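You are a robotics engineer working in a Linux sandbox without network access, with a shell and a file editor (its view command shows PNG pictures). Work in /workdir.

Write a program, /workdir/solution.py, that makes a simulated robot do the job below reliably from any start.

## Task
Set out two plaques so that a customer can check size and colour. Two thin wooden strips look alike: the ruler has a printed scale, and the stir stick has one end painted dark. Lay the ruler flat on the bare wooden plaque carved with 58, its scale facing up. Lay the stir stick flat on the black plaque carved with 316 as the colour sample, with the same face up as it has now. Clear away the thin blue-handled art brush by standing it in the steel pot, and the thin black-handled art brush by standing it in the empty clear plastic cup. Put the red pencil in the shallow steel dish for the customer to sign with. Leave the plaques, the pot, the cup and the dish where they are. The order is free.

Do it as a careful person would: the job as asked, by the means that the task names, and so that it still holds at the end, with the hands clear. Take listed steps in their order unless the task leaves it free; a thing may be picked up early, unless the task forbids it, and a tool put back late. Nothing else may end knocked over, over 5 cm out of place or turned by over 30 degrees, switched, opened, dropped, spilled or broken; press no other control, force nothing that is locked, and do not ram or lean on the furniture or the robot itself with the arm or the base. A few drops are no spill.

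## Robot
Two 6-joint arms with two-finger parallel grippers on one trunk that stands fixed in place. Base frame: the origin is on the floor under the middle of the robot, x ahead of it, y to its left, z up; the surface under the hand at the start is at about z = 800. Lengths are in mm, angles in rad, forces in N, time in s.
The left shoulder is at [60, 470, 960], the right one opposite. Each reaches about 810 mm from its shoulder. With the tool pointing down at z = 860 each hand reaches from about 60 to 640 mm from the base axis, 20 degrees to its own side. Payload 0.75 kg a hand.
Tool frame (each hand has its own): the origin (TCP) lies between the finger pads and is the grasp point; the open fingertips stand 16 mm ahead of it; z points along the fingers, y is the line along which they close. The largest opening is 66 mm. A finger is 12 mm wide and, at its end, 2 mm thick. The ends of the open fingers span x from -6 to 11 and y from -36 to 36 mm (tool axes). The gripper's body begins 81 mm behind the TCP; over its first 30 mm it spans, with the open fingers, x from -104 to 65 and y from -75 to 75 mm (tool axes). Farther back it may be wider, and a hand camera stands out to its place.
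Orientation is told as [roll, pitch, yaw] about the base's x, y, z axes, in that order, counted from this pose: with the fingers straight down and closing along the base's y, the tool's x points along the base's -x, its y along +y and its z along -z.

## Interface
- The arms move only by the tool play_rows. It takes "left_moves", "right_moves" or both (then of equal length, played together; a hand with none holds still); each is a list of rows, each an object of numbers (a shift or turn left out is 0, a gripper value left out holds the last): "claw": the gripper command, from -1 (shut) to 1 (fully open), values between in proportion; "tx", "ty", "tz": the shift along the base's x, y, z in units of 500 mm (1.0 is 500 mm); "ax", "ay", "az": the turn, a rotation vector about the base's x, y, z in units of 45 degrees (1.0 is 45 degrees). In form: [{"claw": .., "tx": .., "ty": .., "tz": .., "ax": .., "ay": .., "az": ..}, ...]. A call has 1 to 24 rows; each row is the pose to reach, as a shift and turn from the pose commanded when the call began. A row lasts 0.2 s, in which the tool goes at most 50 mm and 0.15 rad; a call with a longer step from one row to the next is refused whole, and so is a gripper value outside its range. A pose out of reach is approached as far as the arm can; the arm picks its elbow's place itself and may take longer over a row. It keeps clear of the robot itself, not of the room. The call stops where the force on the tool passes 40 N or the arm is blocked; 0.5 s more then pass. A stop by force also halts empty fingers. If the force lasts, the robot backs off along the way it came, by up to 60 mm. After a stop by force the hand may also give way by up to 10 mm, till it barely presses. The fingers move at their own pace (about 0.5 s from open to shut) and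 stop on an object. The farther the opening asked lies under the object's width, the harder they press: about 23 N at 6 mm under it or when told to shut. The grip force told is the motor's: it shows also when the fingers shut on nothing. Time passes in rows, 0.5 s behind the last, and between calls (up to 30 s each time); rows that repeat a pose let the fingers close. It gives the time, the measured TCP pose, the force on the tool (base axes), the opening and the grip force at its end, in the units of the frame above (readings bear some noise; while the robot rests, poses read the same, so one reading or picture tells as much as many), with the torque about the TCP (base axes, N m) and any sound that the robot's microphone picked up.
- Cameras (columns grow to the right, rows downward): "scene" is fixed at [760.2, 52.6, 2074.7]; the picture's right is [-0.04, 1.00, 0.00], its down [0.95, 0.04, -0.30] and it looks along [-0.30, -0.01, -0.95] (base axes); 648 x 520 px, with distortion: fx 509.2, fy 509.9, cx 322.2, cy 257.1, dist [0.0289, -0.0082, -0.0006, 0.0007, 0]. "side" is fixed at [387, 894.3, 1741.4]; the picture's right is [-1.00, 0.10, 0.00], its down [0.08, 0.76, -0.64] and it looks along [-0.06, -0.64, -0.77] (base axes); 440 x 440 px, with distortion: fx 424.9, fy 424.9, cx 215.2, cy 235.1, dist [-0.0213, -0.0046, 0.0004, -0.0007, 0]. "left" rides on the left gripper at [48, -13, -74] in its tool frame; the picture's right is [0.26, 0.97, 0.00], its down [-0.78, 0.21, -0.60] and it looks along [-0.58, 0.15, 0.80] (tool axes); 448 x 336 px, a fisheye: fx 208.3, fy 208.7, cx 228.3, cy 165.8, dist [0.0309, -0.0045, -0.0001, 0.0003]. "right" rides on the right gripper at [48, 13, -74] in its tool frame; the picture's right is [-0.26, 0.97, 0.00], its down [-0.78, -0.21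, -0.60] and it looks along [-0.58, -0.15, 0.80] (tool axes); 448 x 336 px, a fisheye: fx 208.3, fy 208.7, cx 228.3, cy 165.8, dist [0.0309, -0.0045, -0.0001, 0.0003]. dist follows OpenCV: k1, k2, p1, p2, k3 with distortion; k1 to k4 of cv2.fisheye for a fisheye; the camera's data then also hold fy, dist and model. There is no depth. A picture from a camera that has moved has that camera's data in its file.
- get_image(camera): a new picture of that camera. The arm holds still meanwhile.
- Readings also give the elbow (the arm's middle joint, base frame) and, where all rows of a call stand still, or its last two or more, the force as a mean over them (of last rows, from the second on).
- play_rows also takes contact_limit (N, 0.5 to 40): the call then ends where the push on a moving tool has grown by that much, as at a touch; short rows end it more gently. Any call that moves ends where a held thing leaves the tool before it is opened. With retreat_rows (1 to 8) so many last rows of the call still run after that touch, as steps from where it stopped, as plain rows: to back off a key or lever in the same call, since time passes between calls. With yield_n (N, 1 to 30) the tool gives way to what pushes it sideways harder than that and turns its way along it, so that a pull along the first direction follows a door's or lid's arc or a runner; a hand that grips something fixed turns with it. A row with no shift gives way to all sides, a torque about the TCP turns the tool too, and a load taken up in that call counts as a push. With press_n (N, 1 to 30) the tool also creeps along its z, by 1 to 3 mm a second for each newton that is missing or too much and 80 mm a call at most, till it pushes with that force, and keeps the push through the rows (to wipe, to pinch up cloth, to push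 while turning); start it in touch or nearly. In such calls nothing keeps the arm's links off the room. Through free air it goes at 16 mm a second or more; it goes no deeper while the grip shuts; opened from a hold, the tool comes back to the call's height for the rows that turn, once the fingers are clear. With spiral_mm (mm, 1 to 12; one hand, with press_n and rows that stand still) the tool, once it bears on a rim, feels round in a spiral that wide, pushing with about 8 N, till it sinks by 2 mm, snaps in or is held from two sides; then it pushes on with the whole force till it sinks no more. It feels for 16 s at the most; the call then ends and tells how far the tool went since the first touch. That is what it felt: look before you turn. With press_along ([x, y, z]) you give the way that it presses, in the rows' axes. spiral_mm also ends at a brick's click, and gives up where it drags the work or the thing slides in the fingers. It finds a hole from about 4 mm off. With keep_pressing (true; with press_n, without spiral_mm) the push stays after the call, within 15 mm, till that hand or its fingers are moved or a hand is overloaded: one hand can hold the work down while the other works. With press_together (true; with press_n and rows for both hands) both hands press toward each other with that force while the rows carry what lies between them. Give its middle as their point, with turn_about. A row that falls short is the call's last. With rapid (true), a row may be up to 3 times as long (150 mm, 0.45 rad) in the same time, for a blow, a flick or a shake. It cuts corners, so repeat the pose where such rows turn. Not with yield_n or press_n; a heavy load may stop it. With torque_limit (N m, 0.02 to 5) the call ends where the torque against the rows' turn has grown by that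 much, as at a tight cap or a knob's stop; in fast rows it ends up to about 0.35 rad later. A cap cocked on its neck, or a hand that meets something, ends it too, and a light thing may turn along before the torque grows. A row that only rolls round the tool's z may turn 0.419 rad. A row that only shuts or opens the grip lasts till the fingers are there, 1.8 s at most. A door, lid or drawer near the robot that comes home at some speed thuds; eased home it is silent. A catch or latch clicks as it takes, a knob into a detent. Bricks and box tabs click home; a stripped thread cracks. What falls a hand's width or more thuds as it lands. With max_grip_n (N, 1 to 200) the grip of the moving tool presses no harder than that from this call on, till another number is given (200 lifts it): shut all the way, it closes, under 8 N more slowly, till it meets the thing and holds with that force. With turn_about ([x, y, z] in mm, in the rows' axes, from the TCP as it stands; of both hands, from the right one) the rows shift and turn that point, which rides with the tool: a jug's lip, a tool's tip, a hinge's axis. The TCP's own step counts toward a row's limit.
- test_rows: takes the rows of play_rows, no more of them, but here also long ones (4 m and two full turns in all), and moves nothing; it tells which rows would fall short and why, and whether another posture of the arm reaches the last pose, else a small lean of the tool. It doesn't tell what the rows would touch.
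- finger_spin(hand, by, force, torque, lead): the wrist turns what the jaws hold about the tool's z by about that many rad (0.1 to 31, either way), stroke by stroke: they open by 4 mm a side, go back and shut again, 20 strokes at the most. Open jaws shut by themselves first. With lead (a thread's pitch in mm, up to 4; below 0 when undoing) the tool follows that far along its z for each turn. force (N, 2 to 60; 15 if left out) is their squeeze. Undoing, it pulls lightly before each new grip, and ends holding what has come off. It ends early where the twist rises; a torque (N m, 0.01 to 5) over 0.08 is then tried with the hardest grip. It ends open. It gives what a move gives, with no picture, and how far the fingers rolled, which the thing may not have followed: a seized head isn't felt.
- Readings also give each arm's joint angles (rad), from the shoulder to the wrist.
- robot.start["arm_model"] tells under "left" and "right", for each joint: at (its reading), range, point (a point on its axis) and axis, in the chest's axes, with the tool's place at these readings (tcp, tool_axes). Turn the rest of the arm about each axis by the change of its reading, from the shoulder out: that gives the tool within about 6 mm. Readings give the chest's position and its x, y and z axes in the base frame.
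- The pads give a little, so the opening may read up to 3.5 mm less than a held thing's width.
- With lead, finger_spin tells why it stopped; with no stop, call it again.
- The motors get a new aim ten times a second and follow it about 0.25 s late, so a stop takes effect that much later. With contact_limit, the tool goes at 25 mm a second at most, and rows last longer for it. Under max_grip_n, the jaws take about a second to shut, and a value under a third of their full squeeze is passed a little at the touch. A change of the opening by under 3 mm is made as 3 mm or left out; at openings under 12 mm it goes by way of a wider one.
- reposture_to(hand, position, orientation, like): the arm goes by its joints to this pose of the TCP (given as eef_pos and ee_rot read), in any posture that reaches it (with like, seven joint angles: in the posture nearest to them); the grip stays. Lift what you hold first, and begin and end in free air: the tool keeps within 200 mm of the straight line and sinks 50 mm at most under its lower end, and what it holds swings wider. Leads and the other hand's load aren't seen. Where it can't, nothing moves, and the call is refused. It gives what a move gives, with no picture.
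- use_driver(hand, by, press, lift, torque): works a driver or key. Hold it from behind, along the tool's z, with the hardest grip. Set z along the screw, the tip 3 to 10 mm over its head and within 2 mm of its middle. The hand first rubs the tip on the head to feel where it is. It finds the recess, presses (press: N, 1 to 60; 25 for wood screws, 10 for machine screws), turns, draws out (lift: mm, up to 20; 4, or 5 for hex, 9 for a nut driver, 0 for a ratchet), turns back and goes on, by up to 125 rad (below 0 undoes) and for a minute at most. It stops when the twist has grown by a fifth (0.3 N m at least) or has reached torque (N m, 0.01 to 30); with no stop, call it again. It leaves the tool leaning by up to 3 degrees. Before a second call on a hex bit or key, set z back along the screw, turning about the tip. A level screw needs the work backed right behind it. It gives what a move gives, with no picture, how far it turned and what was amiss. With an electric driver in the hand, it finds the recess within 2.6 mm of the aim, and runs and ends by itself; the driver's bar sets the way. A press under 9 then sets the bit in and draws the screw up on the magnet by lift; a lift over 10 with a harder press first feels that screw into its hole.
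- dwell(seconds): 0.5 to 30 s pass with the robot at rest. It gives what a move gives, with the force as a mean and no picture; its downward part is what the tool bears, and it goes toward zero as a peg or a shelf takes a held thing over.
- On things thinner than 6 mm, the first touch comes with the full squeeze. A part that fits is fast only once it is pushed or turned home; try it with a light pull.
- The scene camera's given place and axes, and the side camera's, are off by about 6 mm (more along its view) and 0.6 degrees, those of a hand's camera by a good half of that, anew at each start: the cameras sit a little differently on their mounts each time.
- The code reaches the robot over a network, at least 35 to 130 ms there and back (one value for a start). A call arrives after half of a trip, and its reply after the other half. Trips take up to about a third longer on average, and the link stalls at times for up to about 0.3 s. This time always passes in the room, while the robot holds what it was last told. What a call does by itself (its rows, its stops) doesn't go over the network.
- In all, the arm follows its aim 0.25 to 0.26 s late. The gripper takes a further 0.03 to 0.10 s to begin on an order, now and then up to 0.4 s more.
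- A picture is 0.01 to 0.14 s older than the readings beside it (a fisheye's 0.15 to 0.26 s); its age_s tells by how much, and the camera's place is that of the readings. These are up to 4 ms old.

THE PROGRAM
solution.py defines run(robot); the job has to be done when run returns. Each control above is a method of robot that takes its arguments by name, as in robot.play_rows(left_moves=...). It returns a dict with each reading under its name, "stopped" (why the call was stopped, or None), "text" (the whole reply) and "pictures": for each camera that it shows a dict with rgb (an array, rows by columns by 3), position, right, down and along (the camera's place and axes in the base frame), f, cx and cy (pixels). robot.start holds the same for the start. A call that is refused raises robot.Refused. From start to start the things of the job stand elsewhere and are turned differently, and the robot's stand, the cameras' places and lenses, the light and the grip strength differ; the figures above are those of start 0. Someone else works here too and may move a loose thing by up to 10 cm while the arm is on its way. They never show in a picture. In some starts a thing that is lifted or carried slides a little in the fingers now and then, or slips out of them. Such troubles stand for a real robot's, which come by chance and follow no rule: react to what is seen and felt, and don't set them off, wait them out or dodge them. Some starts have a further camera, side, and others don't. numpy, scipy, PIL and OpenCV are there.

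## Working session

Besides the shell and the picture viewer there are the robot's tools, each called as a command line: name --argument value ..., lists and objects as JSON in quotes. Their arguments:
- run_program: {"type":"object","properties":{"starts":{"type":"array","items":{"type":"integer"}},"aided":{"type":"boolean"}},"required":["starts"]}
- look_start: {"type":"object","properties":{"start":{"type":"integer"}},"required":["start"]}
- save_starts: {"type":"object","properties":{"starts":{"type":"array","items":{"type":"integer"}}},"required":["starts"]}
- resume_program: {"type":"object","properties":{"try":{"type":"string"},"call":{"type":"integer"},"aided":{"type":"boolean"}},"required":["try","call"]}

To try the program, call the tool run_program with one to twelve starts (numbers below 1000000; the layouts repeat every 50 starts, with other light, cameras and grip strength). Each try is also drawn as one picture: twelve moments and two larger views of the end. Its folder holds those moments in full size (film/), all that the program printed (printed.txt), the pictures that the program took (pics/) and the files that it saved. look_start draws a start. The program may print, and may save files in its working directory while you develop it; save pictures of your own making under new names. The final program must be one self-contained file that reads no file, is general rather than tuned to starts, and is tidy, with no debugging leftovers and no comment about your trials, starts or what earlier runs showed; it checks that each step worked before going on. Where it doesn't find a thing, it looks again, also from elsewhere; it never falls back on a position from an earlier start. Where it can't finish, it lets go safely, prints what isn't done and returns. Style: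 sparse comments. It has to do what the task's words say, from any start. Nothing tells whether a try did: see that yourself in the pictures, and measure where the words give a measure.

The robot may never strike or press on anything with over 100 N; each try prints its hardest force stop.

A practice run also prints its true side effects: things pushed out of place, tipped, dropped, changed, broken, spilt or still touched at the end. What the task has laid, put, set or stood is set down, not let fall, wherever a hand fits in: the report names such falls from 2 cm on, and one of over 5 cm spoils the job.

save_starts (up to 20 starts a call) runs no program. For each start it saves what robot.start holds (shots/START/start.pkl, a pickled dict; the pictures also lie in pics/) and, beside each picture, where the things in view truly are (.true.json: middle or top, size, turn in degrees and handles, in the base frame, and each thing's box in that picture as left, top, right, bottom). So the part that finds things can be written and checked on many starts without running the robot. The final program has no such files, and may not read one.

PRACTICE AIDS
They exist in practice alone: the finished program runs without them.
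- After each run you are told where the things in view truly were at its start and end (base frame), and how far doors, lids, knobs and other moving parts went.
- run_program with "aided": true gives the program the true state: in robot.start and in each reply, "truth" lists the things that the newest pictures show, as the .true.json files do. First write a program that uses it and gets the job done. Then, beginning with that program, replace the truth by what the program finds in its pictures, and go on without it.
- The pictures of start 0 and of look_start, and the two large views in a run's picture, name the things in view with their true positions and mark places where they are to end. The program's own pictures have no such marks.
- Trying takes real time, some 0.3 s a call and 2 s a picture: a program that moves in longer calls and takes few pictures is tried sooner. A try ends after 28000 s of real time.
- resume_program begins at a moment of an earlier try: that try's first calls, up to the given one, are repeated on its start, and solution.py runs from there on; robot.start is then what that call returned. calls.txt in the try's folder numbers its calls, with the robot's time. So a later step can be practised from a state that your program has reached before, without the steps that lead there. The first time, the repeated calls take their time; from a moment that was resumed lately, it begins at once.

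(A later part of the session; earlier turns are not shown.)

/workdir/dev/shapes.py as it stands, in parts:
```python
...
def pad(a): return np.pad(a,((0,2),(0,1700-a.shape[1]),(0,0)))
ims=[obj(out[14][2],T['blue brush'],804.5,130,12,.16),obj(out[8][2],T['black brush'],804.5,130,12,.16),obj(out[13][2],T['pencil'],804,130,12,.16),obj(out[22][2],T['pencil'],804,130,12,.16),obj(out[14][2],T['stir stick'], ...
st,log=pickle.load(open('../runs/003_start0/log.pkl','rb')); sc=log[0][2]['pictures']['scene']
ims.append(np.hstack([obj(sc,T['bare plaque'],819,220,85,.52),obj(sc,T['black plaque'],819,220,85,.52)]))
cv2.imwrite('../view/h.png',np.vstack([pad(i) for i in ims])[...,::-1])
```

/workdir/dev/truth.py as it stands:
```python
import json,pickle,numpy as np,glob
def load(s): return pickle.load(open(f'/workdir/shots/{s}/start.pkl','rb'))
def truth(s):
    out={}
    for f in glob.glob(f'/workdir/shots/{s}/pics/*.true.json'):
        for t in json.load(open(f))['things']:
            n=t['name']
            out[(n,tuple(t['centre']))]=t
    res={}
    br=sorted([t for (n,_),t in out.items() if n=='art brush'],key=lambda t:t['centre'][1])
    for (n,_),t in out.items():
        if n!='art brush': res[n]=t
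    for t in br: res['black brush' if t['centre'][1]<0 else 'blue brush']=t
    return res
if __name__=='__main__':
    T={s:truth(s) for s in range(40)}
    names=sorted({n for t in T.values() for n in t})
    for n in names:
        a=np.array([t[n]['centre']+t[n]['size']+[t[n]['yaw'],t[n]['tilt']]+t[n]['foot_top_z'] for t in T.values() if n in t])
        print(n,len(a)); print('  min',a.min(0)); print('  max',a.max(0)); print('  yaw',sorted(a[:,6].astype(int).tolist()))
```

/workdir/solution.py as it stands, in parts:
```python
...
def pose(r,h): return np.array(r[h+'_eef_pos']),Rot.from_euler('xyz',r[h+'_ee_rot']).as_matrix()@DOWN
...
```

View /workdir/view/h.png

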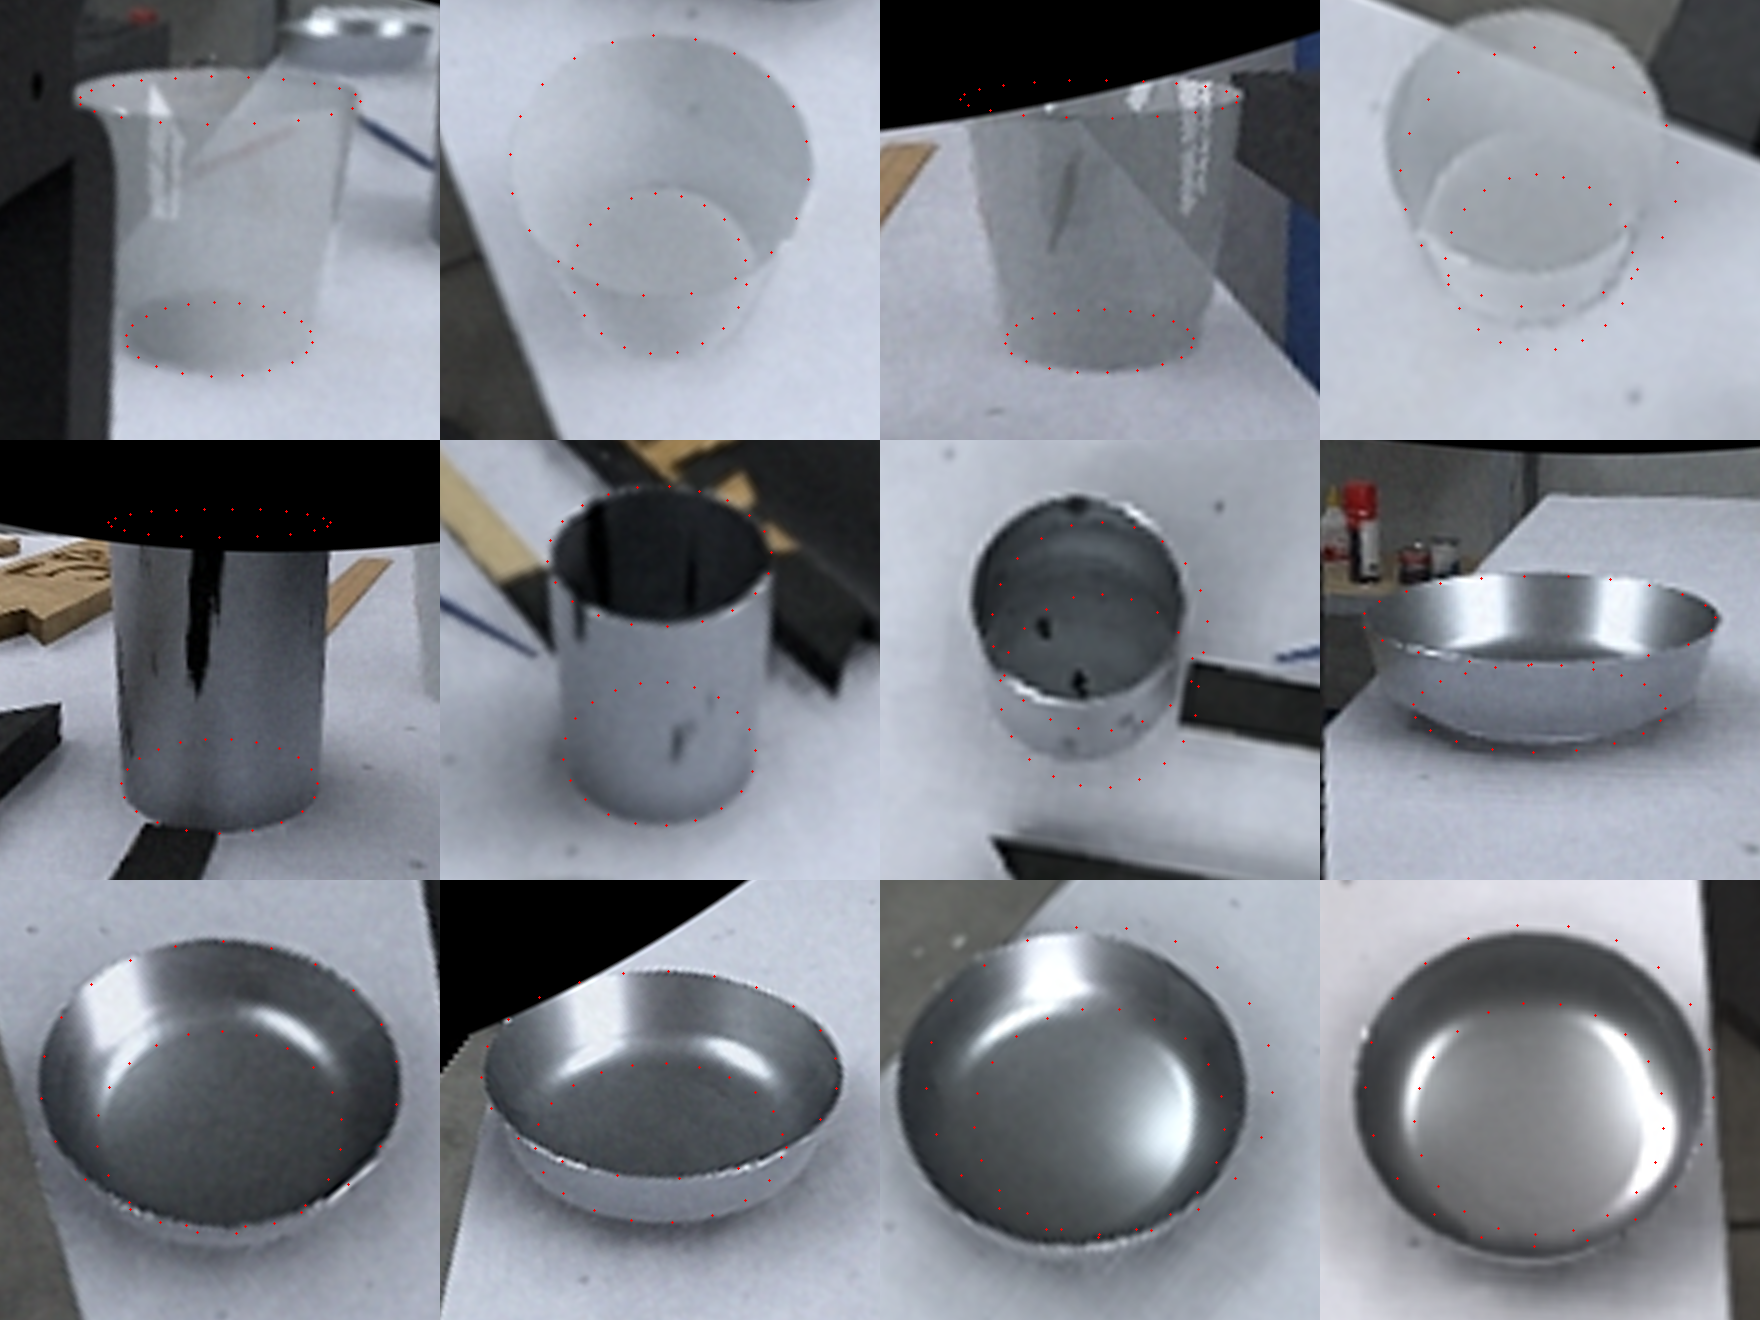

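```bash
mkdir -p /workdir/src; cd /workdir/src; cat > a_geometry.py <<'E'
"""Lays the ruler and the stir stick on their plaques, stands the brushes and puts the pencil in the dish.

The scene camera finds the things. The hand cameras follow their edges, which also tells where the
hands truly are, and every grasp and release is steered by that. Lengths in mm, angles in rad.
"""
import copy
import itertools

import cv2
import numpy as np
from scipy import ndimage
from scipy.spatial.transform import Rotation

TABLE = 800.0
UP = np.array([0.0, 0.0, 1.0])
DOWN = np.diag([-1.0, 1.0, -1.0])
SIDE = {"left": -1, "right": 1}


# ---------------------------------------------------------------- geometry

def rot(vector):
    return Rotation.from_rotvec(vector).as_matrix()


def turn_of(matrix):
    return Rotation.from_matrix(matrix).as_rotvec()


def rot_y(angle):
    c, s = np.cos(angle), np.sin(angle)
    return np.array([[c, 0, s], [0, 1, 0], [-s, 0, c]])


def rot_z(angle):
    c, s = np.cos(angle), np.sin(angle)
    return np.array([[c, -s, 0], [s, c, 0], [0, 0, 1]])


def unit(vector):
    return vector / np.maximum(np.linalg.norm(vector, axis=-1, keepdims=True), 1e-9)


def dots(a, b):
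    return (a * b).sum(-1)


class Pose:
    """A place and three axes, the columns of R."""

    def __init__(self, p, R):
        self.p, self.R = np.asarray(p, float), R

    def __matmul__(self, other):
        return Pose(self.p + self.R @ other.p, self.R @ other.R)

    def inverse(self):
        return Pose(-self.R.T @ self.p, self.R.T)

    def place(self, points):
        return np.asarray(points) @ self.R.T + self.p

    def local(self, points):
        return (np.asarray(points) - self.p) @ self.R

    def shifted(self, shift):
        return Pose(self.p + shift, self.R)

    def twisted(self, twist):
        return Pose(self.p + twist[:3], rot(twist[3:]) @ self.R)

    def twist_to(self, other):
        return np.r_[other.p - self.p, turn_of(other.R @ self.R.T)]


class View:
    """A picture with its lens and the camera's pose."""

    def __init__(self, picture):
        self.rgb = picture["rgb"].astype(np.float32)
        self.pose = Pose(picture["position"], Rotation.from_matrix(
            np.column_stack([picture["right"], picture["down"], picture["along"]])).as_matrix())
        self.focal = np.array([picture["f"], picture.get("fy", picture["f"])])
        self.middle = np.array([picture["cx"], picture["cy"]])
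        self.dist = np.r_[picture.get("dist", []), np.zeros(5)]
        self.fisheye = picture.get("model") == "fisheye"

    def at(self, pose):
        view = copy.copy(self)
        view.pose = pose
        return view

    def project(self, points):
        x, y, z = np.moveaxis(self.pose.local(points), -1, 0)
        k = self.dist
        if self.fisheye:
            r = np.maximum(np.hypot(x, y), 1e-9)
            angle = np.minimum(np.arctan2(r, z), 1.7)
            scale = angle * np.polyval([k[3], k[2], k[1], k[0], 1], angle ** 2) / r
            u, v = x * scale, y * scale
        else:
            a, b = (np.clip(c / np.maximum(z, 1), -1.5, 1.5) for c in (x, y))
            r2 = a * a + b * b
            scale = np.polyval([k[4], k[1], k[0], 1], r2)
            u = a * scale + 2 * k[2] * a * b + k[3] * (r2 + 2 * a * a)
            v = b * scale + k[2] * (r2 + 2 * b * b) + 2 * k[3] * a * b
        return np.stack([u, v], -1) * self.focal + self.middle

    def shows(self, pixels, margin=4):
        size = np.array(self.rgb.shape[1::-1])
        inside = ((pixels > margin) & (pixels < size - 1 - margin)).all(-1)
        if self.fisheye:
            inside &= np.linalg.norm(pixels - self.middle, axis=-1) < size[0] / 2 - margin
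        return inside

    def colours(self, pixels):
        flat = pixels.reshape(len(pixels), -1, 2).astype(np.float32)
        colours = cv2.remap(self.rgb, flat[..., 0], flat[..., 1], cv2.INTER_LINEAR, borderMode=cv2.BORDER_REPLICATE)
        return colours.reshape(*pixels.shape[:-1], 3)


E
cat > b_things.py <<'E'
# ---------------------------------------------------------------- the things and their outlines

# Colour mixes in which a thing is darker than the table.
WARM, COLD, GREY = np.array([-0.6, 0, 1]), np.array([1, 0, -0.4]), np.full(3, 0.25)


class Edges:
    """Points on an outline, with its direction, the way out of the thing and the mix that shows it."""

    FIELDS = ("point", "along", "out", "mix", "step", "signed")

    def __init__(self, point, along, out, mix, step, signed=True):
        self.point = np.atleast_2d(point)
        count = len(self.point)
        self.along, self.out, self.mix = (np.broadcast_to(v, (count, 3)) for v in (along, out, mix))
        self.step, self.signed = np.broadcast_to(step, count), np.broadcast_to(signed, count)

    def __getitem__(self, chosen):
        return Edges(*(getattr(self, field)[chosen] for field in self.FIELDS))

    @staticmethod
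    def join(parts):
        return Edges(*(np.concatenate([getattr(part, field) for part in parts]) for field in Edges.FIELDS))


class Thing:
    """Something that rests on the table or on a plaque; x is its long axis, its origin is at its foot."""

    faint = False

    def __init__(self, name):
        self.name = name
        self.pose = None
        self.floor = TABLE


class Slab(Thing):
    def __init__(self, name, length, width, height, jagged=0):
        super().__init__(name)
        self.length, self.width, self.height, self.jagged = length, width, height, jagged

    def edges(self, eye):
        x, y = self.pose.R[:, 0], self.pose.R[:, 1]
        sides = [(x, y, self.length - 2 * self.jagged, self.width)]
        if not self.jagged:
            sides.append((y, x, self.width, self.length))
        parts = []
        for (along, across, length, width), sign in itertools.product(sides, (-1, 1)):
            middle = self.pose.p + sign * across * width / 2
            if (eye - middle) @ across * sign < 0:
                middle = middle + self.height * self.pose.R[:, 2]
            spots = np.linspace(5 - length / 2, length / 2 - 5, int(length / 6))
            parts.append(Edges(middle + np.outer(spots, along), along, sign * across, WARM, 6.0))
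        return Edges.join(parts)

    def distance(self, points):
        half = np.array([self.length, self.width, self.height]) / 2
        beyond = np.abs(self.pose.local(points) - half * UP) - half
        return np.linalg.norm(np.maximum(beyond, 0), axis=-1) + np.minimum(beyond.max(-1), 0)


class Rod(Thing):
    """profile: (place, radius) pairs; plain: spans of even colour; rings: (place, way out) where one ends."""

    def __init__(self, name, profile, plain, rings):
        super().__init__(name)
        self.spots, self.radii = np.array(profile, float).T
        self.plain, self.rings = plain, rings
        self.length = self.spots[-1] - self.spots[0]
        self.width = self.height = 2 * self.radii.max()

    def radius(self, spot):
        return np.interp(spot, self.spots, self.radii)

    def axis(self, spots):
        return self.pose.place(np.outer(spots, [1, 0, 0]) + UP * self.height / 2)

    def edges(self, eye):
        x, parts = self.pose.R[:, 0], []
        for start, end, mix in self.plain:
            spots = np.arange(start, end, 6.0)
            middle = self.axis(spots)
            across = unit(np.cross(x, middle - eye))
            for out in (across, -across):
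                parts.append(Edges(middle + out * self.radius(spots)[:, None], x, out, mix, 6.0))
        for spot, sign, mix in self.rings:
            middle = self.axis([spot])[0]
            across = unit(np.cross(x, middle - eye))
            parts.append(Edges(middle + np.cross(x, across) * self.radius(spot) * 0.8, across * 0.3, sign * x, mix, 99.0))
        return Edges.join(parts)

    def distance(self, points):
        local = self.pose.local(points) - UP * self.height / 2
        spot = np.clip(local[..., 0], self.spots[0], self.spots[-1])
        local[..., 0] -= spot
        return np.linalg.norm(local, axis=-1) - self.radius(spot)


class Vessel(Thing):
    def __init__(self, name, foot, rim, height, clear=False):
        super().__init__(name)
        self.foot, self.rim, self.height, self.faint = foot, rim, height, clear
        self.length = self.width = 2 * rim

    def edges(self, eye):
        parts = []
        for radius, height in [(self.rim, self.height)] + [(self.foot, 0)] * self.faint:
            angles = np.linspace(0, 2 * np.pi, int(radius * 1.1), endpoint=False)
            out = np.column_stack([np.cos(angles), np.sin(angles), 0 * angles])
            ring = Edges(self.pose.p + radius * out + height * UP, np.cross(UP, out), out, GREY, 6.0, not self.faint)
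            parts.append(ring[unit(eye - ring.point)[:, 2] > 0.35])
        return Edges.join(parts)

    def distance(self, points):
        local = np.asarray(points) - self.pose.p
        radial = np.hypot(local[..., 0], local[..., 1]) - np.interp(local[..., 2], [0, self.height], [self.foot, self.rim])
        above = local[..., 2] - self.height
        return np.hypot(np.maximum(radial, 0), np.maximum(above, 0)) + np.minimum(np.maximum(radial, above), 0)


class Border(Thing):
    """An edge of the table, which lies on its +y side."""

    height = 0
    length = 0

    def edges(self, eye):
        spots = np.arange(-self.length / 2, self.length / 2, 10.0)
        edges = Edges(self.pose.place(np.outer(spots, [1, 0, 0])), self.pose.R[:, 0], self.pose.R[:, 1], GREY, 10.0)
        return edges[np.full(len(spots), self.pose.local(eye)[1] > 0)]

    def distance(self, points):
        local = self.pose.local(points)
        return np.where(local[..., 2] < 1, local[..., 1], np.inf)


def make_things():
    brush = [(-112.5, 1.4), (-80, 2.5), (-40, 3.5), (0, 4.2), (25, 4.5), (40, 4.2), (53, 3.6), (85, 3.2), (95, 3.2), (112.5, 1.1)]
    pencil = [(-86, 3.7), (71, 3.7), (86, 0.6)]

    def art_brush(name, mix):
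        return Rod(name, brush, [(-104, 50, mix), (89, 106, WARM)], [(-112.5, -1, mix), (85, -1, WARM)])

    things = [
        Slab("ruler", 312, 34, 3), Slab("stir stick", 300, 27, 4),
        Slab("bare plaque", 399, 130, 19, jagged=32), Slab("black plaque", 399, 130, 19, jagged=32),
        art_brush("blue brush", COLD), art_brush("black brush", GREY),
        Rod("pencil", pencil, [(-59, 69, WARM)], [(-65, -1, WARM), (71, 1, WARM)]),
        Vessel("pot", 40, 40, 105), Vessel("cup", 35, 46.5, 85, clear=True), Vessel("dish", 64, 74.5, 41),
        Border("near edge"), Border("side edge")]
    return {thing.name: thing for thing in things}


def finger_edges(opening):
    """The outline of both fingertips as the hand's camera sees it, in the tool frame."""
    parts = []
    for sign in (-1, 1):
        corners = (np.array([[15, 15.55, -15], [8.6, 2.75, 16], [8.3, 0.2, 16.3], [-1.16, 0.2, 16.3], [-13.9, 3.6, -20]])
                   + [0, opening / 2, 0]) * [1, sign, 1]
        for start, end, count, out in ((0, 1, 8, [1, sign, 0.5]), (2, 3, 4, [0, -sign, 0]), (3, 4, 8, [0, -sign, 0])):
            a, b = corners[start], corners[end]
            points = a + np.outer(np.linspace(0.15, 0.85, count), b - a)
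            parts.append(Edges(points, unit(b - a), unit(np.array(out, float)), GREY, 9.0))
    return Edges.join(parts)


def finger_mask(view, tool, opening):
    """Pixels that the fingers may cover."""
    mask = np.zeros(view.rgb.shape[:2], np.uint8)
    for sign in (-1, 1):
        hull = np.array([[8.6, 0, 16.3], [-1.2, 0, 16.3], [8.6, 3, 16], [15, 16, -15], [21, 28, -32], [27, 45, -45],
                         [24, 60, -70], [-14, 3, -20], [-26, 5, -55], [-30, 5, -80], [20, 0, -50], [0, 50, -90]])
        pixels = view.project(tool.place((hull + [0, opening / 2, 0]) * [1, sign, 1]))
        cv2.fillConvexPoly(mask, cv2.convexHull(pixels.round().astype(np.int32)), 1)
    return cv2.dilate(mask, np.ones((9, 9), np.uint8)) > 0


E
cat > c_search.py <<'E'
# ---------------------------------------------------------------- finding the things from above

def ramp(value, low, high):
    return np.clip((value - low) / (high - low), 0, 1)


class TopView:
    """The table as seen straight from above, in colours relative to its own white."""

    CELL = 2.5
    XS, YS = np.arange(150, 880, CELL), np.arange(-800, 780, CELL)
    GRID = np.stack(np.meshgrid(XS, YS, indexing="ij"), -1)

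    def __init__(self, view):
        self.view = view
        rgb, self.seen = self.level(TABLE + 3)
        self.white = self.fit_white(rgb)
        self.rgb = np.where(self.seen[..., None], rgb / self.white, 0.5).astype(np.float32)
        red, green, blue = np.moveaxis(self.rgb, -1, 0)
        self.bare = (self.rgb.min(-1) > 0.72) & (np.ptp(self.rgb, axis=-1) < 0.1)

    def level(self, height):
        pixels = self.view.project(np.dstack([self.GRID, np.full(self.GRID.shape[:2], height)]))
        return self.view.colours(pixels), self.view.shows(pixels, 1)

    def fit_white(self, rgb):
        x, y = np.moveaxis((self.GRID - self.GRID.mean((0, 1))) / 700, -1, 0)
        terms = np.stack([1 + 0 * x, x, y, x * x, x * y, y * y], -1)
        few, colours = terms[::4, ::4][self.seen[::4, ::4]], rgb[::4, ::4][self.seen[::4, ::4]]
        white = np.median(colours[colours.min(1) >= np.percentile(colours.min(1), 65)], 0)
        for tolerance in (0.2, 0.1, 0.06):
            table = (np.abs(colours / white - 1) < tolerance).all(1)
            factors = np.linalg.lstsq(few[table], colours[table], rcond=None)[0]
            white = few @ factors
        return np.maximum(terms @ factors, 20)

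    def cell(self, points):
        index = np.round((np.asarray(points)[..., :2] - self.GRID[0, 0]) / self.CELL).astype(int)
        return tuple(np.moveaxis(np.clip(index, 0, np.array(self.seen.shape) - 1), -1, 0))

    def border(self, axis):
        """The line where the table begins along x (0) or y (1): its middle, direction and length."""
        table = np.moveaxis(ndimage.binary_opening(self.bare, np.ones((9, 9))), axis, 0)
        grid, seen = np.moveaxis(self.GRID, axis, 0), np.moveaxis(self.seen, axis, 0)
        first, lines = table.argmax(0), np.arange(table.shape[1])
        real = (first > 2) & seen[np.maximum(first - 3, 0), lines]
        points = grid[first, lines][real]
        if len(points) < 60:
            return None
        best = np.zeros(len(points), bool)
        for a, b in np.random.default_rng(0).choice(len(points), (60, 2)):
            way = unit(points[b] - points[a])
            near = np.abs((points - points[a]) @ [-way[1], way[0]]) < 4
            if abs(way[1 - axis]) > 0.9 and near.sum() > best.sum():
                best = near
        if best.sum() < 60:
            return None
        way = np.linalg.svd(points[best] - points[best].mean(0), full_matrices=False)[2][0]
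        way *= np.sign(-way[1] if axis == 0 else way[0])
        reach = np.percentile((points[best] - points[best].mean(0)) @ way, [2, 98])
        middle = points[best].mean(0) + way * reach.mean()
        return np.r_[middle, np.arctan2(way[1], way[0])], np.ptp(reach)

    def long_things(self, names):
        """The best (score, x, y, yaw) for each of the plaques, strips and rods, over all turns."""
        rows, columns = self.seen.shape
        best = {name: (-np.inf,) for name in names}
        for degrees in np.arange(0, 180, 3.0):
            c, s = np.cos(np.radians(degrees)), np.sin(np.radians(degrees))
            size = np.array([abs(c) * rows + abs(s) * columns, abs(s) * rows + abs(c) * columns]).astype(int)
            back = np.array([[s, c, 0], [c, -s, 0]])
            back[:, 2] = np.array([columns, rows]) / 2 - back[:, :2] @ size / 2
            turned = cv2.warpAffine(self.rgb, back, tuple(size.tolist()), flags=cv2.INTER_LINEAR | cv2.WARP_INVERSE_MAP,
                                    borderValue=(0.5, 0.5, 0.5))
            patterns = Patterns(turned, self.CELL)
            for name in names:
                for half_turns, score in enumerate(patterns.scores(name)):
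                    _, top, _, spot = cv2.minMaxLoc(score)
                    if top > best[name][0]:
                        column, row = back @ np.r_[spot, 1]
                        best[name] = (top, self.XS[0] + row * self.CELL, self.YS[0] + column * self.CELL,
                                      np.radians(degrees + 180 * half_turns))
        return best

    def vessel(self, vessel):
        """The best (score, x, y, yaw) for a round thing, from its rim and the shade inside it."""
        grey = (self.level(TABLE + vessel.height)[0] / self.white).astype(np.float32)
        tint = np.ptp(grey, axis=-1)
        grey = cv2.GaussianBlur(grey.mean(-1), (0, 0), 0.8)
        slope = [cv2.Sobel(grey, cv2.CV_32F, *order, scale=1 / 8) for order in ((0, 1), (1, 0))]
        full = 0.012 if vessel.faint else 0.05
        votes, angles = np.zeros_like(grey), np.linspace(0, 2 * np.pi, 48, endpoint=False)
        for c, s in zip(np.cos(angles), np.sin(angles)):
            outward, around = slope[0] * c + slope[1] * s, np.abs(slope[1] * c - slope[0] * s)
            vote = ramp((np.abs(outward) if vessel.faint else outward) - 1.5 * around, 0, full)
            votes += shift(vote.astype(np.float32), s * vessel.rim / self.CELL, c * vessel.rim / self.CELL) / len(angles)
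        span = int(1.3 * vessel.rim / self.CELL)
        shade, tint = cv2.blur(grey, (span, span)), cv2.blur(tint, (span, span))
        fits = ramp(shade, 0.55, 0.7) * ramp(shade, 1.0, 0.96) if vessel.faint else ramp(shade, 0.95, 0.8) * ramp(shade, 0.12, 0.2)
        _, top, _, (column, row) = cv2.minMaxLoc(votes * fits * ramp(tint, 0.16, 0.1))
        return top, self.XS[row], self.YS[column], 0.0


def shift(image, right, down):
    """The image as read so many pixels to the right and down."""
    matrix = np.array([[1, 0, right], [0, 1, down]], float)
    return cv2.warpAffine(image, matrix, image.shape[1::-1], flags=cv2.INTER_LINEAR | cv2.WARP_INVERSE_MAP)


class Patterns:
    """How well each long thing matches a top view, lying along its rows."""

    def __init__(self, rgb, cell):
        self.cell = cell
        self.red, self.green, self.blue = cv2.split(rgb)
        self.wood = ramp((self.red - self.blue) / (self.red + 0.1), 0.07, 0.17) * ramp(self.red, 0.35, 0.55)
        self.dark = ramp(self.red, 0.7, 0.45)

    def box(self, image, start, end, width=0, aside=0):
        size = max(1, round((end - start) / self.cell)) | 1, max(1, round(width / self.cell)) | 1
        return shift(cv2.blur(image, size), round((start + end) / 2 / self.cell), round(aside / self.cell))

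    def band(self, image, width, flank):
        inner = self.box(image, 0, 0, width)
        return inner - (self.box(image, 0, 0, 0, flank) + self.box(image, 0, 0, 0, -flank)) / 2

    def line(self, image, full):
        flanks = np.maximum(self.box(image, 0, 0, 0, 8), self.box(image, 0, 0, 0, -8))
        return ramp(cv2.dilate(image, np.ones((2, 1))) - flanks, 0.2 * full, full)

    def scores(self, name):
        """One map, or two for a thing with unlike ends."""
        box = self.box
        if name == "ruler":
            band = self.band(self.wood, 27, 25)
            beyond = box(np.maximum(self.wood, self.dark), -10, 10, 27)
            return [box(band, -156, 156) - 0.15 * (box(beyond, 170, 170) + box(beyond, -170, -170))]
        if name == "stir stick":
            pale, painted = self.band(self.wood, 20, 21), self.band(self.dark, 20, 21)
            return [0.6 * box(pale, *sorted((-150 * way, 62 * way))) + 0.4 * box(painted, *sorted((68 * way, 150 * way)))
                    for way in (1, -1)]
        if name == "bare plaque":
            band = self.band(self.wood, 120, 73)
            return [box(band, -175, 175) - 0.2 * (box(self.wood, 190, 230, 120) + box(self.wood, -230, -190, 120))]
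        if name == "black plaque":
            solid = np.maximum(self.dark, self.wood)
            ends = np.minimum(box(self.dark, 125, 175, 120), box(self.dark, -175, -125, 120))
            digits = ramp(box(self.wood, -100, 100, 100), 0.05, 0.2)
            return [(box(self.band(solid, 120, 73), -175, 175) + ends + digits) / 3]
        warm = self.line(self.red - self.blue, 0.15)
        if name == "pencil":
            red = self.line(self.red - self.green, 0.16)
            return [box(red, *sorted((-65 * way, 71 * way))) * 0.94 + 0.06 * box(warm, *sorted((72 * way, 82 * way)))
                    for way in (1, -1)]
        blue = self.line(self.blue - self.red, 0.16)
        handle = blue if name == "blue brush" else self.line(1 - self.red, 0.3) * (1 - blue) * (1 - warm)
        return [0.75 * box(handle, *sorted((-105 * way, 53 * way))) + 0.25 * box(warm, *sorted((86 * way, 108 * way)))
                for way in (1, -1)]


E
cd ../dev; cat > build.py <<'E'
import glob,sys
def text(upto='z',extra=None):
    s=''.join(open(f).read() for f in sorted(glob.glob('/workdir/src/*.py')) if f.split('/')[-1][0]<=upto)
    return s+(open(extra).read() if extra else '')
if __name__=='__main__':
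    s=text('z',sys.argv[1] if len(sys.argv)>1 else None).rstrip()+'\n'
    open('/workdir/solution.py','w').write(s); open('/workdir/dev/sol.py','w').write(text())
E
cat > tsearch.py <<'E'
import time,sys
from sol import *
from truth import load,truth
TN={'pot':'brush pot','cup':'mixing cup','dish':'steel parts dish'}
LONG=['ruler','stir stick','bare plaque','black plaque','blue brush','black brush','pencil']
if __name__=='__main__':
  th=make_things()
  for s in range(40):
    t0=time.time(); tv=TopView(View(load(s)['pictures']['scene'])); T=truth(s)
    f=tv.long_things(LONG); t1=time.time()
    for n in TN: f[n]=tv.vessel(th[n])
    E={n:np.array(v[1:3])-T[TN.get(n,n)]['centre'][:2] for n,v in f.items()}; med=np.median(list(E.values()),0)
    o=[]
    for n,v in f.items():
        dy=(np.degrees(v[3])-T[TN.get(n,n)]['yaw']+180)%360-180
        if n in TN: dy=0
        if n in('ruler','bare plaque','black plaque'): dy=(dy+90)%180-90
        e=np.linalg.norm(E[n]-med); o.append(f"{v[0]:.2f}/{e:3.0f}"+('*' if e>14 or abs(dy)>4 else ' '))
    b=[tv.border(a) for a in(0,1)]
    print(f'{s:2d}',' '.join(o),[None if x is None else (round(x[0][i]),round(np.degrees(x[0][2])),round(x[1])) for i,x in enumerate(b)],f'{t1-t0:.1f} {time.time()-t1:.1f}')
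E
python3 build.py; time python3 tsearch.py
```

```text
 0 1.00/  1  1.00/  3  0.94/  5  0.98/  4  0.88/  4  0.94/  2  0.98/  1  0.93/  2  0.85/  1  0.83/  3  [(284, -90, 1356), (-622, 0, 574)] 6.3 0.4
 1 1.00/  4  0.99/  0  0.94/  9  0.99/  3  0.60/  3  0.86/  6  0.92/  4  0.96/  2  0.61/  7  0.91/  4  [(239, -90, 1351), (-617, 0, 614)] 5.9 0.3
 2 1.00/  1  0.99/  3  0.95/  4  1.00/  5  0.80/  2  0.99/  6  0.93/  1  0.92/  3  0.85/  2  0.91/  3  [(300, -90, 1392), (-670, 0, 490)] 6.4 0.4
 3 0.99/  5  0.99/  1  0.83/  8  0.99/  3  0.40/  3  0.89/957* 0.64/  3  0.95/  3  0.51/731* 0.92/  3  [(236, -90, 1379), (-642, 0, 532)] 5.8 0.4
 4 0.92/  3  0.99/  2  0.87/ 11  0.99/  2  0.68/  3  0.99/966* 0.97/  0  0.93/  5  0.80/  4  0.88/  6  [(229, -90, 1380), (-650, 0, 627)] 6.3 0.4
 5 1.00/  7  0.98/  2  0.92/  9  0.99/  4  0.25/628* 0.97/887* 0.39/  2  0.95/  3  0.54/647* 0.90/  6  [(237, -91, 1439), (-715, -1, 624)] 6.7 0.4
 6 1.00/  4  0.99/  2  0.92/  5  0.99/  2  0.73/  2  0.77/  4  0.57/  2  0.96/  1  0.55/  7  0.90/  2  [(295, -90, 1351), (-714, 0, 523)] 6.1 0.4
 7 0.94/  6  1.00/  1  0.95/ 15* 0.96/  4  0.90/  1  0.87/902* 0.76/  2  0.92/  2  0.92/818* 0.97/  2  [(240, -90, 1383), (-747, 0, 614)] 6.3 0.4
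 8 1.00/  7  0.98/  5  0.95/ 10  0.99/  1  0.66/  5  0.94/971* 0.94/  2  0.98/  2  0.81/  4  0.92/  9  [(247, -91, 1449), (-727, -1, 480)] 6.4 0.4
 9 1.00/  1  0.99/  0  0.95/  4  0.99/  4  0.52/  4  0.88/  4  0.91/  1  0.98/  0  0.77/  3  0.87/  5  [(288, -90, 1350), (-622, 0, 569)] 6.2 0.4
10 0.99/  3  1.00/  2  0.86/ 17* 0.95/  7  0.86/  5  0.89/  7  0.96/  2  0.92/  3  0.87/  0  0.93/  8  [(232, -90, 1356), (-623, 1, 560)] 6.0 0.3
11 1.00/  1  0.99/  1  0.97/  4  0.98/  3  0.41/  1  0.82/  2  0.96/  2  0.94/  3  0.81/  1  0.90/  3  [(276, -90, 1387), (-665, 0, 578)] 5.6 0.4
12 1.00/  3  0.98/  2  0.96/  4  0.99/  2  0.43/  3  0.85/  9  0.60/  2  0.98/  1  0.77/  1  0.91/  7  [(249, -91, 1387), (-663, -1, 451)] 5.6 0.3
13 0.90/  3  0.99/  1  0.97/  6  1.00/  2  0.73/  4  0.97/896* 0.97/  2  0.93/  1  0.82/  0  0.90/  4  [(255, -90, 1408), (-697, 0, 600)] 5.8 0.3
14 1.00/  1  1.00/  3  0.85/  6  0.98/  8  0.97/  4  0.89/  6  0.95/  1  0.94/  1  0.84/  2  0.89/  5  [(223, -90, 1334), (-610, 1, 569)] 5.4 0.3
15 0.85/  5  0.78/  2  0.93/  6  0.96/  1  0.44/  3  0.90/605* 0.76/  3  0.85/  5  0.62/ 16* 0.92/  3  [(230, -90, 1448), (-708, 1, 617)] 5.5 0.4
16 1.00/  3  0.99/  2  0.96/ 12  0.99/  4  0.65/  1  0.85/649* 0.43/  2  0.94/  3  0.72/600* 0.90/  3  [(192, -90, 1421), (-675, 0, 559)] 5.4 0.3
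17 1.00/  1  0.99/  1  0.92/  7  0.98/  3  0.55/  5  0.85/998* 0.70/  2  0.93/  4  0.88/  3  0.96/  4  [(246, -90, 1331), (-602, 0, 610)] 5.0 0.3
18 0.98/  5  0.97/  2  0.95/  2  0.99/  7  0.75/  6  0.95/  4  0.99/  2  0.91/  1  0.76/  2  0.89/  7  [(255, -89, 1386), (-664, 0, 517)] 4.8 0.3
19 0.99/  5  0.99/  1  0.94/ 17* 0.89/  0  0.83/  0  0.75/548* 0.68/  2  0.89/  5  0.82/651* 0.94/  2  [(301, -90, 1338), (-674, -1, 557)] 5.5 0.3
20 0.89/  2  0.99/  2  0.96/  3  0.99/  5  0.72/  2  0.75/572* 0.97/  1  0.86/  1  0.80/  1  0.90/  1  [(253, -90, 1385), (-654, 0, 580)] 5.9 0.3
21 1.00/  1  1.00/  2  0.93/  5  1.00/  2  0.54/  3  0.97/1035* 0.89/  1  0.94/  2  0.90/  2  0.90/  3  [(242, -90, 1390), (-662, 0, 553)] 5.7 0.4
22 0.86/  6  0.99/  1  0.91/ 10  0.94/  1  0.25/325* 0.92/682* 0.79/  4  0.96/  1  0.74/713* 0.93/  2  [(234, -91, 1405), (-671, 0, 626)] 5.6 0.3
23 0.99/  4  0.99/  0  0.96/  6  0.99/  5  0.93/  3  0.90/624* 0.97/  1  0.97/  0  0.79/  4  0.92/  5  [(242, -90, 1372), (-643, 0, 617)] 5.2 0.3
24 0.95/ 10  0.99/  4  0.95/ 10  0.98/  8  0.84/  6  0.97/ 10  0.96/  2  0.95/  1  0.83/  4  0.89/ 11  [(285, -90, 1443), (-714, 1, 566)] 5.1 0.3
25 1.00/  4  0.99/  2  0.95/  4  0.97/  2  0.50/  1  0.75/571* 0.90/  3  0.95/  2  0.87/  1  0.94/  1  [(286, -90, 1405), (-672, 0, 463)] 5.0 0.3
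26 1.00/  1  0.98/  3  0.96/  7  0.98/  3  0.66/  2  0.90/  3  0.86/  1  0.94/  3  0.77/  2  0.92/  4  [(287, -90, 1383), (-653, 0, 569)] 4.7 0.3
27 1.00/  4  1.00/  3  0.95/  5  0.98/  6  0.88/  1  0.91/  5  0.97/  2  0.90/  1  0.74/  2  0.93/  4  [(247, -90, 1351), (-622, 0, 605)] 4.9 0.3
28 1.00/  2  1.00/  4  0.96/  5  0.99/  5  0.73/  3  0.90/  7  0.99/  1  0.95/  2  0.75/  2  0.91/  6  [(282, -90, 1334), (-606, 0, 571)] 5.3 0.3
29 1.00/  2  0.99/  3  0.97/  5  0.94/  1  0.68/  1  0.81/  2  0.98/  3  0.97/  4  0.76/  2  0.88/  1  [(276, -90, 1332), (-601, 0, 576)] 5.1 0.3
30 0.99/  6  1.00/  1  0.95/ 10  0.92/  2  0.84/  4  0.86/ 11  0.99/  3  0.97/  1  0.76/  1  0.85/  9  [(301, -90, 1440), (-708, -1, 561)] 4.6 0.3
31 1.00/  2  1.00/  2  0.95/  8  0.99/  5  0.80/  5  0.98/  5  0.99/  3  0.94/  2  0.85/  3  0.87/  8  [(253, -90, 1398), (-706, 0, 569)] 5.3 0.3
32 1.00/  4  1.00/  2  0.95/  9  0.98/  4  0.85/  1  0.97/971* 0.82/  3  0.97/  1  0.91/  2  0.92/  3  [(242, -90, 1452), (-723, 0, 614)] 5.0 0.3
33 1.00/  3  0.98/  2  0.94/  3  1.00/  4  0.52/  2  0.98/986* 0.66/  4  0.98/  3  0.77/  6  0.90/  4  [(241, -90, 1404), (-672, 0, 575)] 5.1 0.3
34 0.98/  1  0.99/  3  0.96/  5  0.99/  8  0.79/  3  0.87/  3  0.83/  2  0.92/  2  0.86/  2  0.88/  2  [(244, -90, 1392), (-666, 0, 605)] 5.0 0.3
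35 0.99/  4  1.00/  2  0.80/ 13  0.99/  3  0.70/  1  0.85/  8  0.93/  2  0.95/  1  0.79/661* 0.89/  5  [(233, -90, 1401), (-672, 0, 624)] 5.0 0.3
36 0.98/  6  0.96/  5  0.96/  3  0.96/  3  0.74/  6  0.91/  1  0.95/  4  0.86/  3  0.67/691* 0.92/  7  [(303, -90, 1390), (-657, 0, 556)] 4.8 0.3
37 1.00/  1  0.99/  2  0.93/  3  0.99/  4  0.22/292* 0.81/  1  0.50/  5* 0.90/  1  0.76/  1  0.90/  3  [(292, -90, 1336), (-608, 0, 562)] 5.4 0.3
38 0.99/  2  0.99/  1  0.96/  6  0.98/  4  0.79/  5  0.90/  6  0.91/  1* 0.90/  3  0.70/  1  0.90/  5  [(243, -90, 1428), (-692, 0, 511)] 4.2 0.3
39 0.88/  1  1.00/  2  0.97/  3  0.98/  4  0.21/207* 0.75/542* 0.53/  2  0.95/  4  0.78/  3  0.90/  5  [(286, -90, 1447), (-711, 0, 523)] 4.6 0.3
real	3m52.794s
user	5m19.836s
sys	0m29.632s
```

```bash
cd /workdir/dev; cat > v1.py <<'E'
from tsearch import *
th=make_things(); ims=[]
for s in (4,7,21,25,35,36):
    tv=TopView(View(load(s)['pictures']['scene'])); f=tv.long_things(['black brush']); f['cup']=tv.vessel(th['cup'])
    im=np.clip(tv.rgb*220,0,255).astype(np.uint8).copy()
    for n,v in f.items():
        r,c=tv.cell(v[1:3]); cv2.circle(im,(int(c),int(r)),6,(255,0,0) if n=='cup' else (0,255,0),1)
        if n!='cup': cv2.line(im,(int(c),int(r)),(int(c+45*np.sin(v[3])),int(r+45*np.cos(v[3]))),(0,255,0))
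    ims.append(cv2.resize(im,None,fx=1.5,fy=1.5,interpolation=cv2.INTER_CUBIC))
cv2.imwrite('../view/h.png',np.vstack([np.hstack(ims[i:i+2]) for i in (0,2,4)])[...,::-1])
E
python3 v1.py
```

```text
(no output)
```

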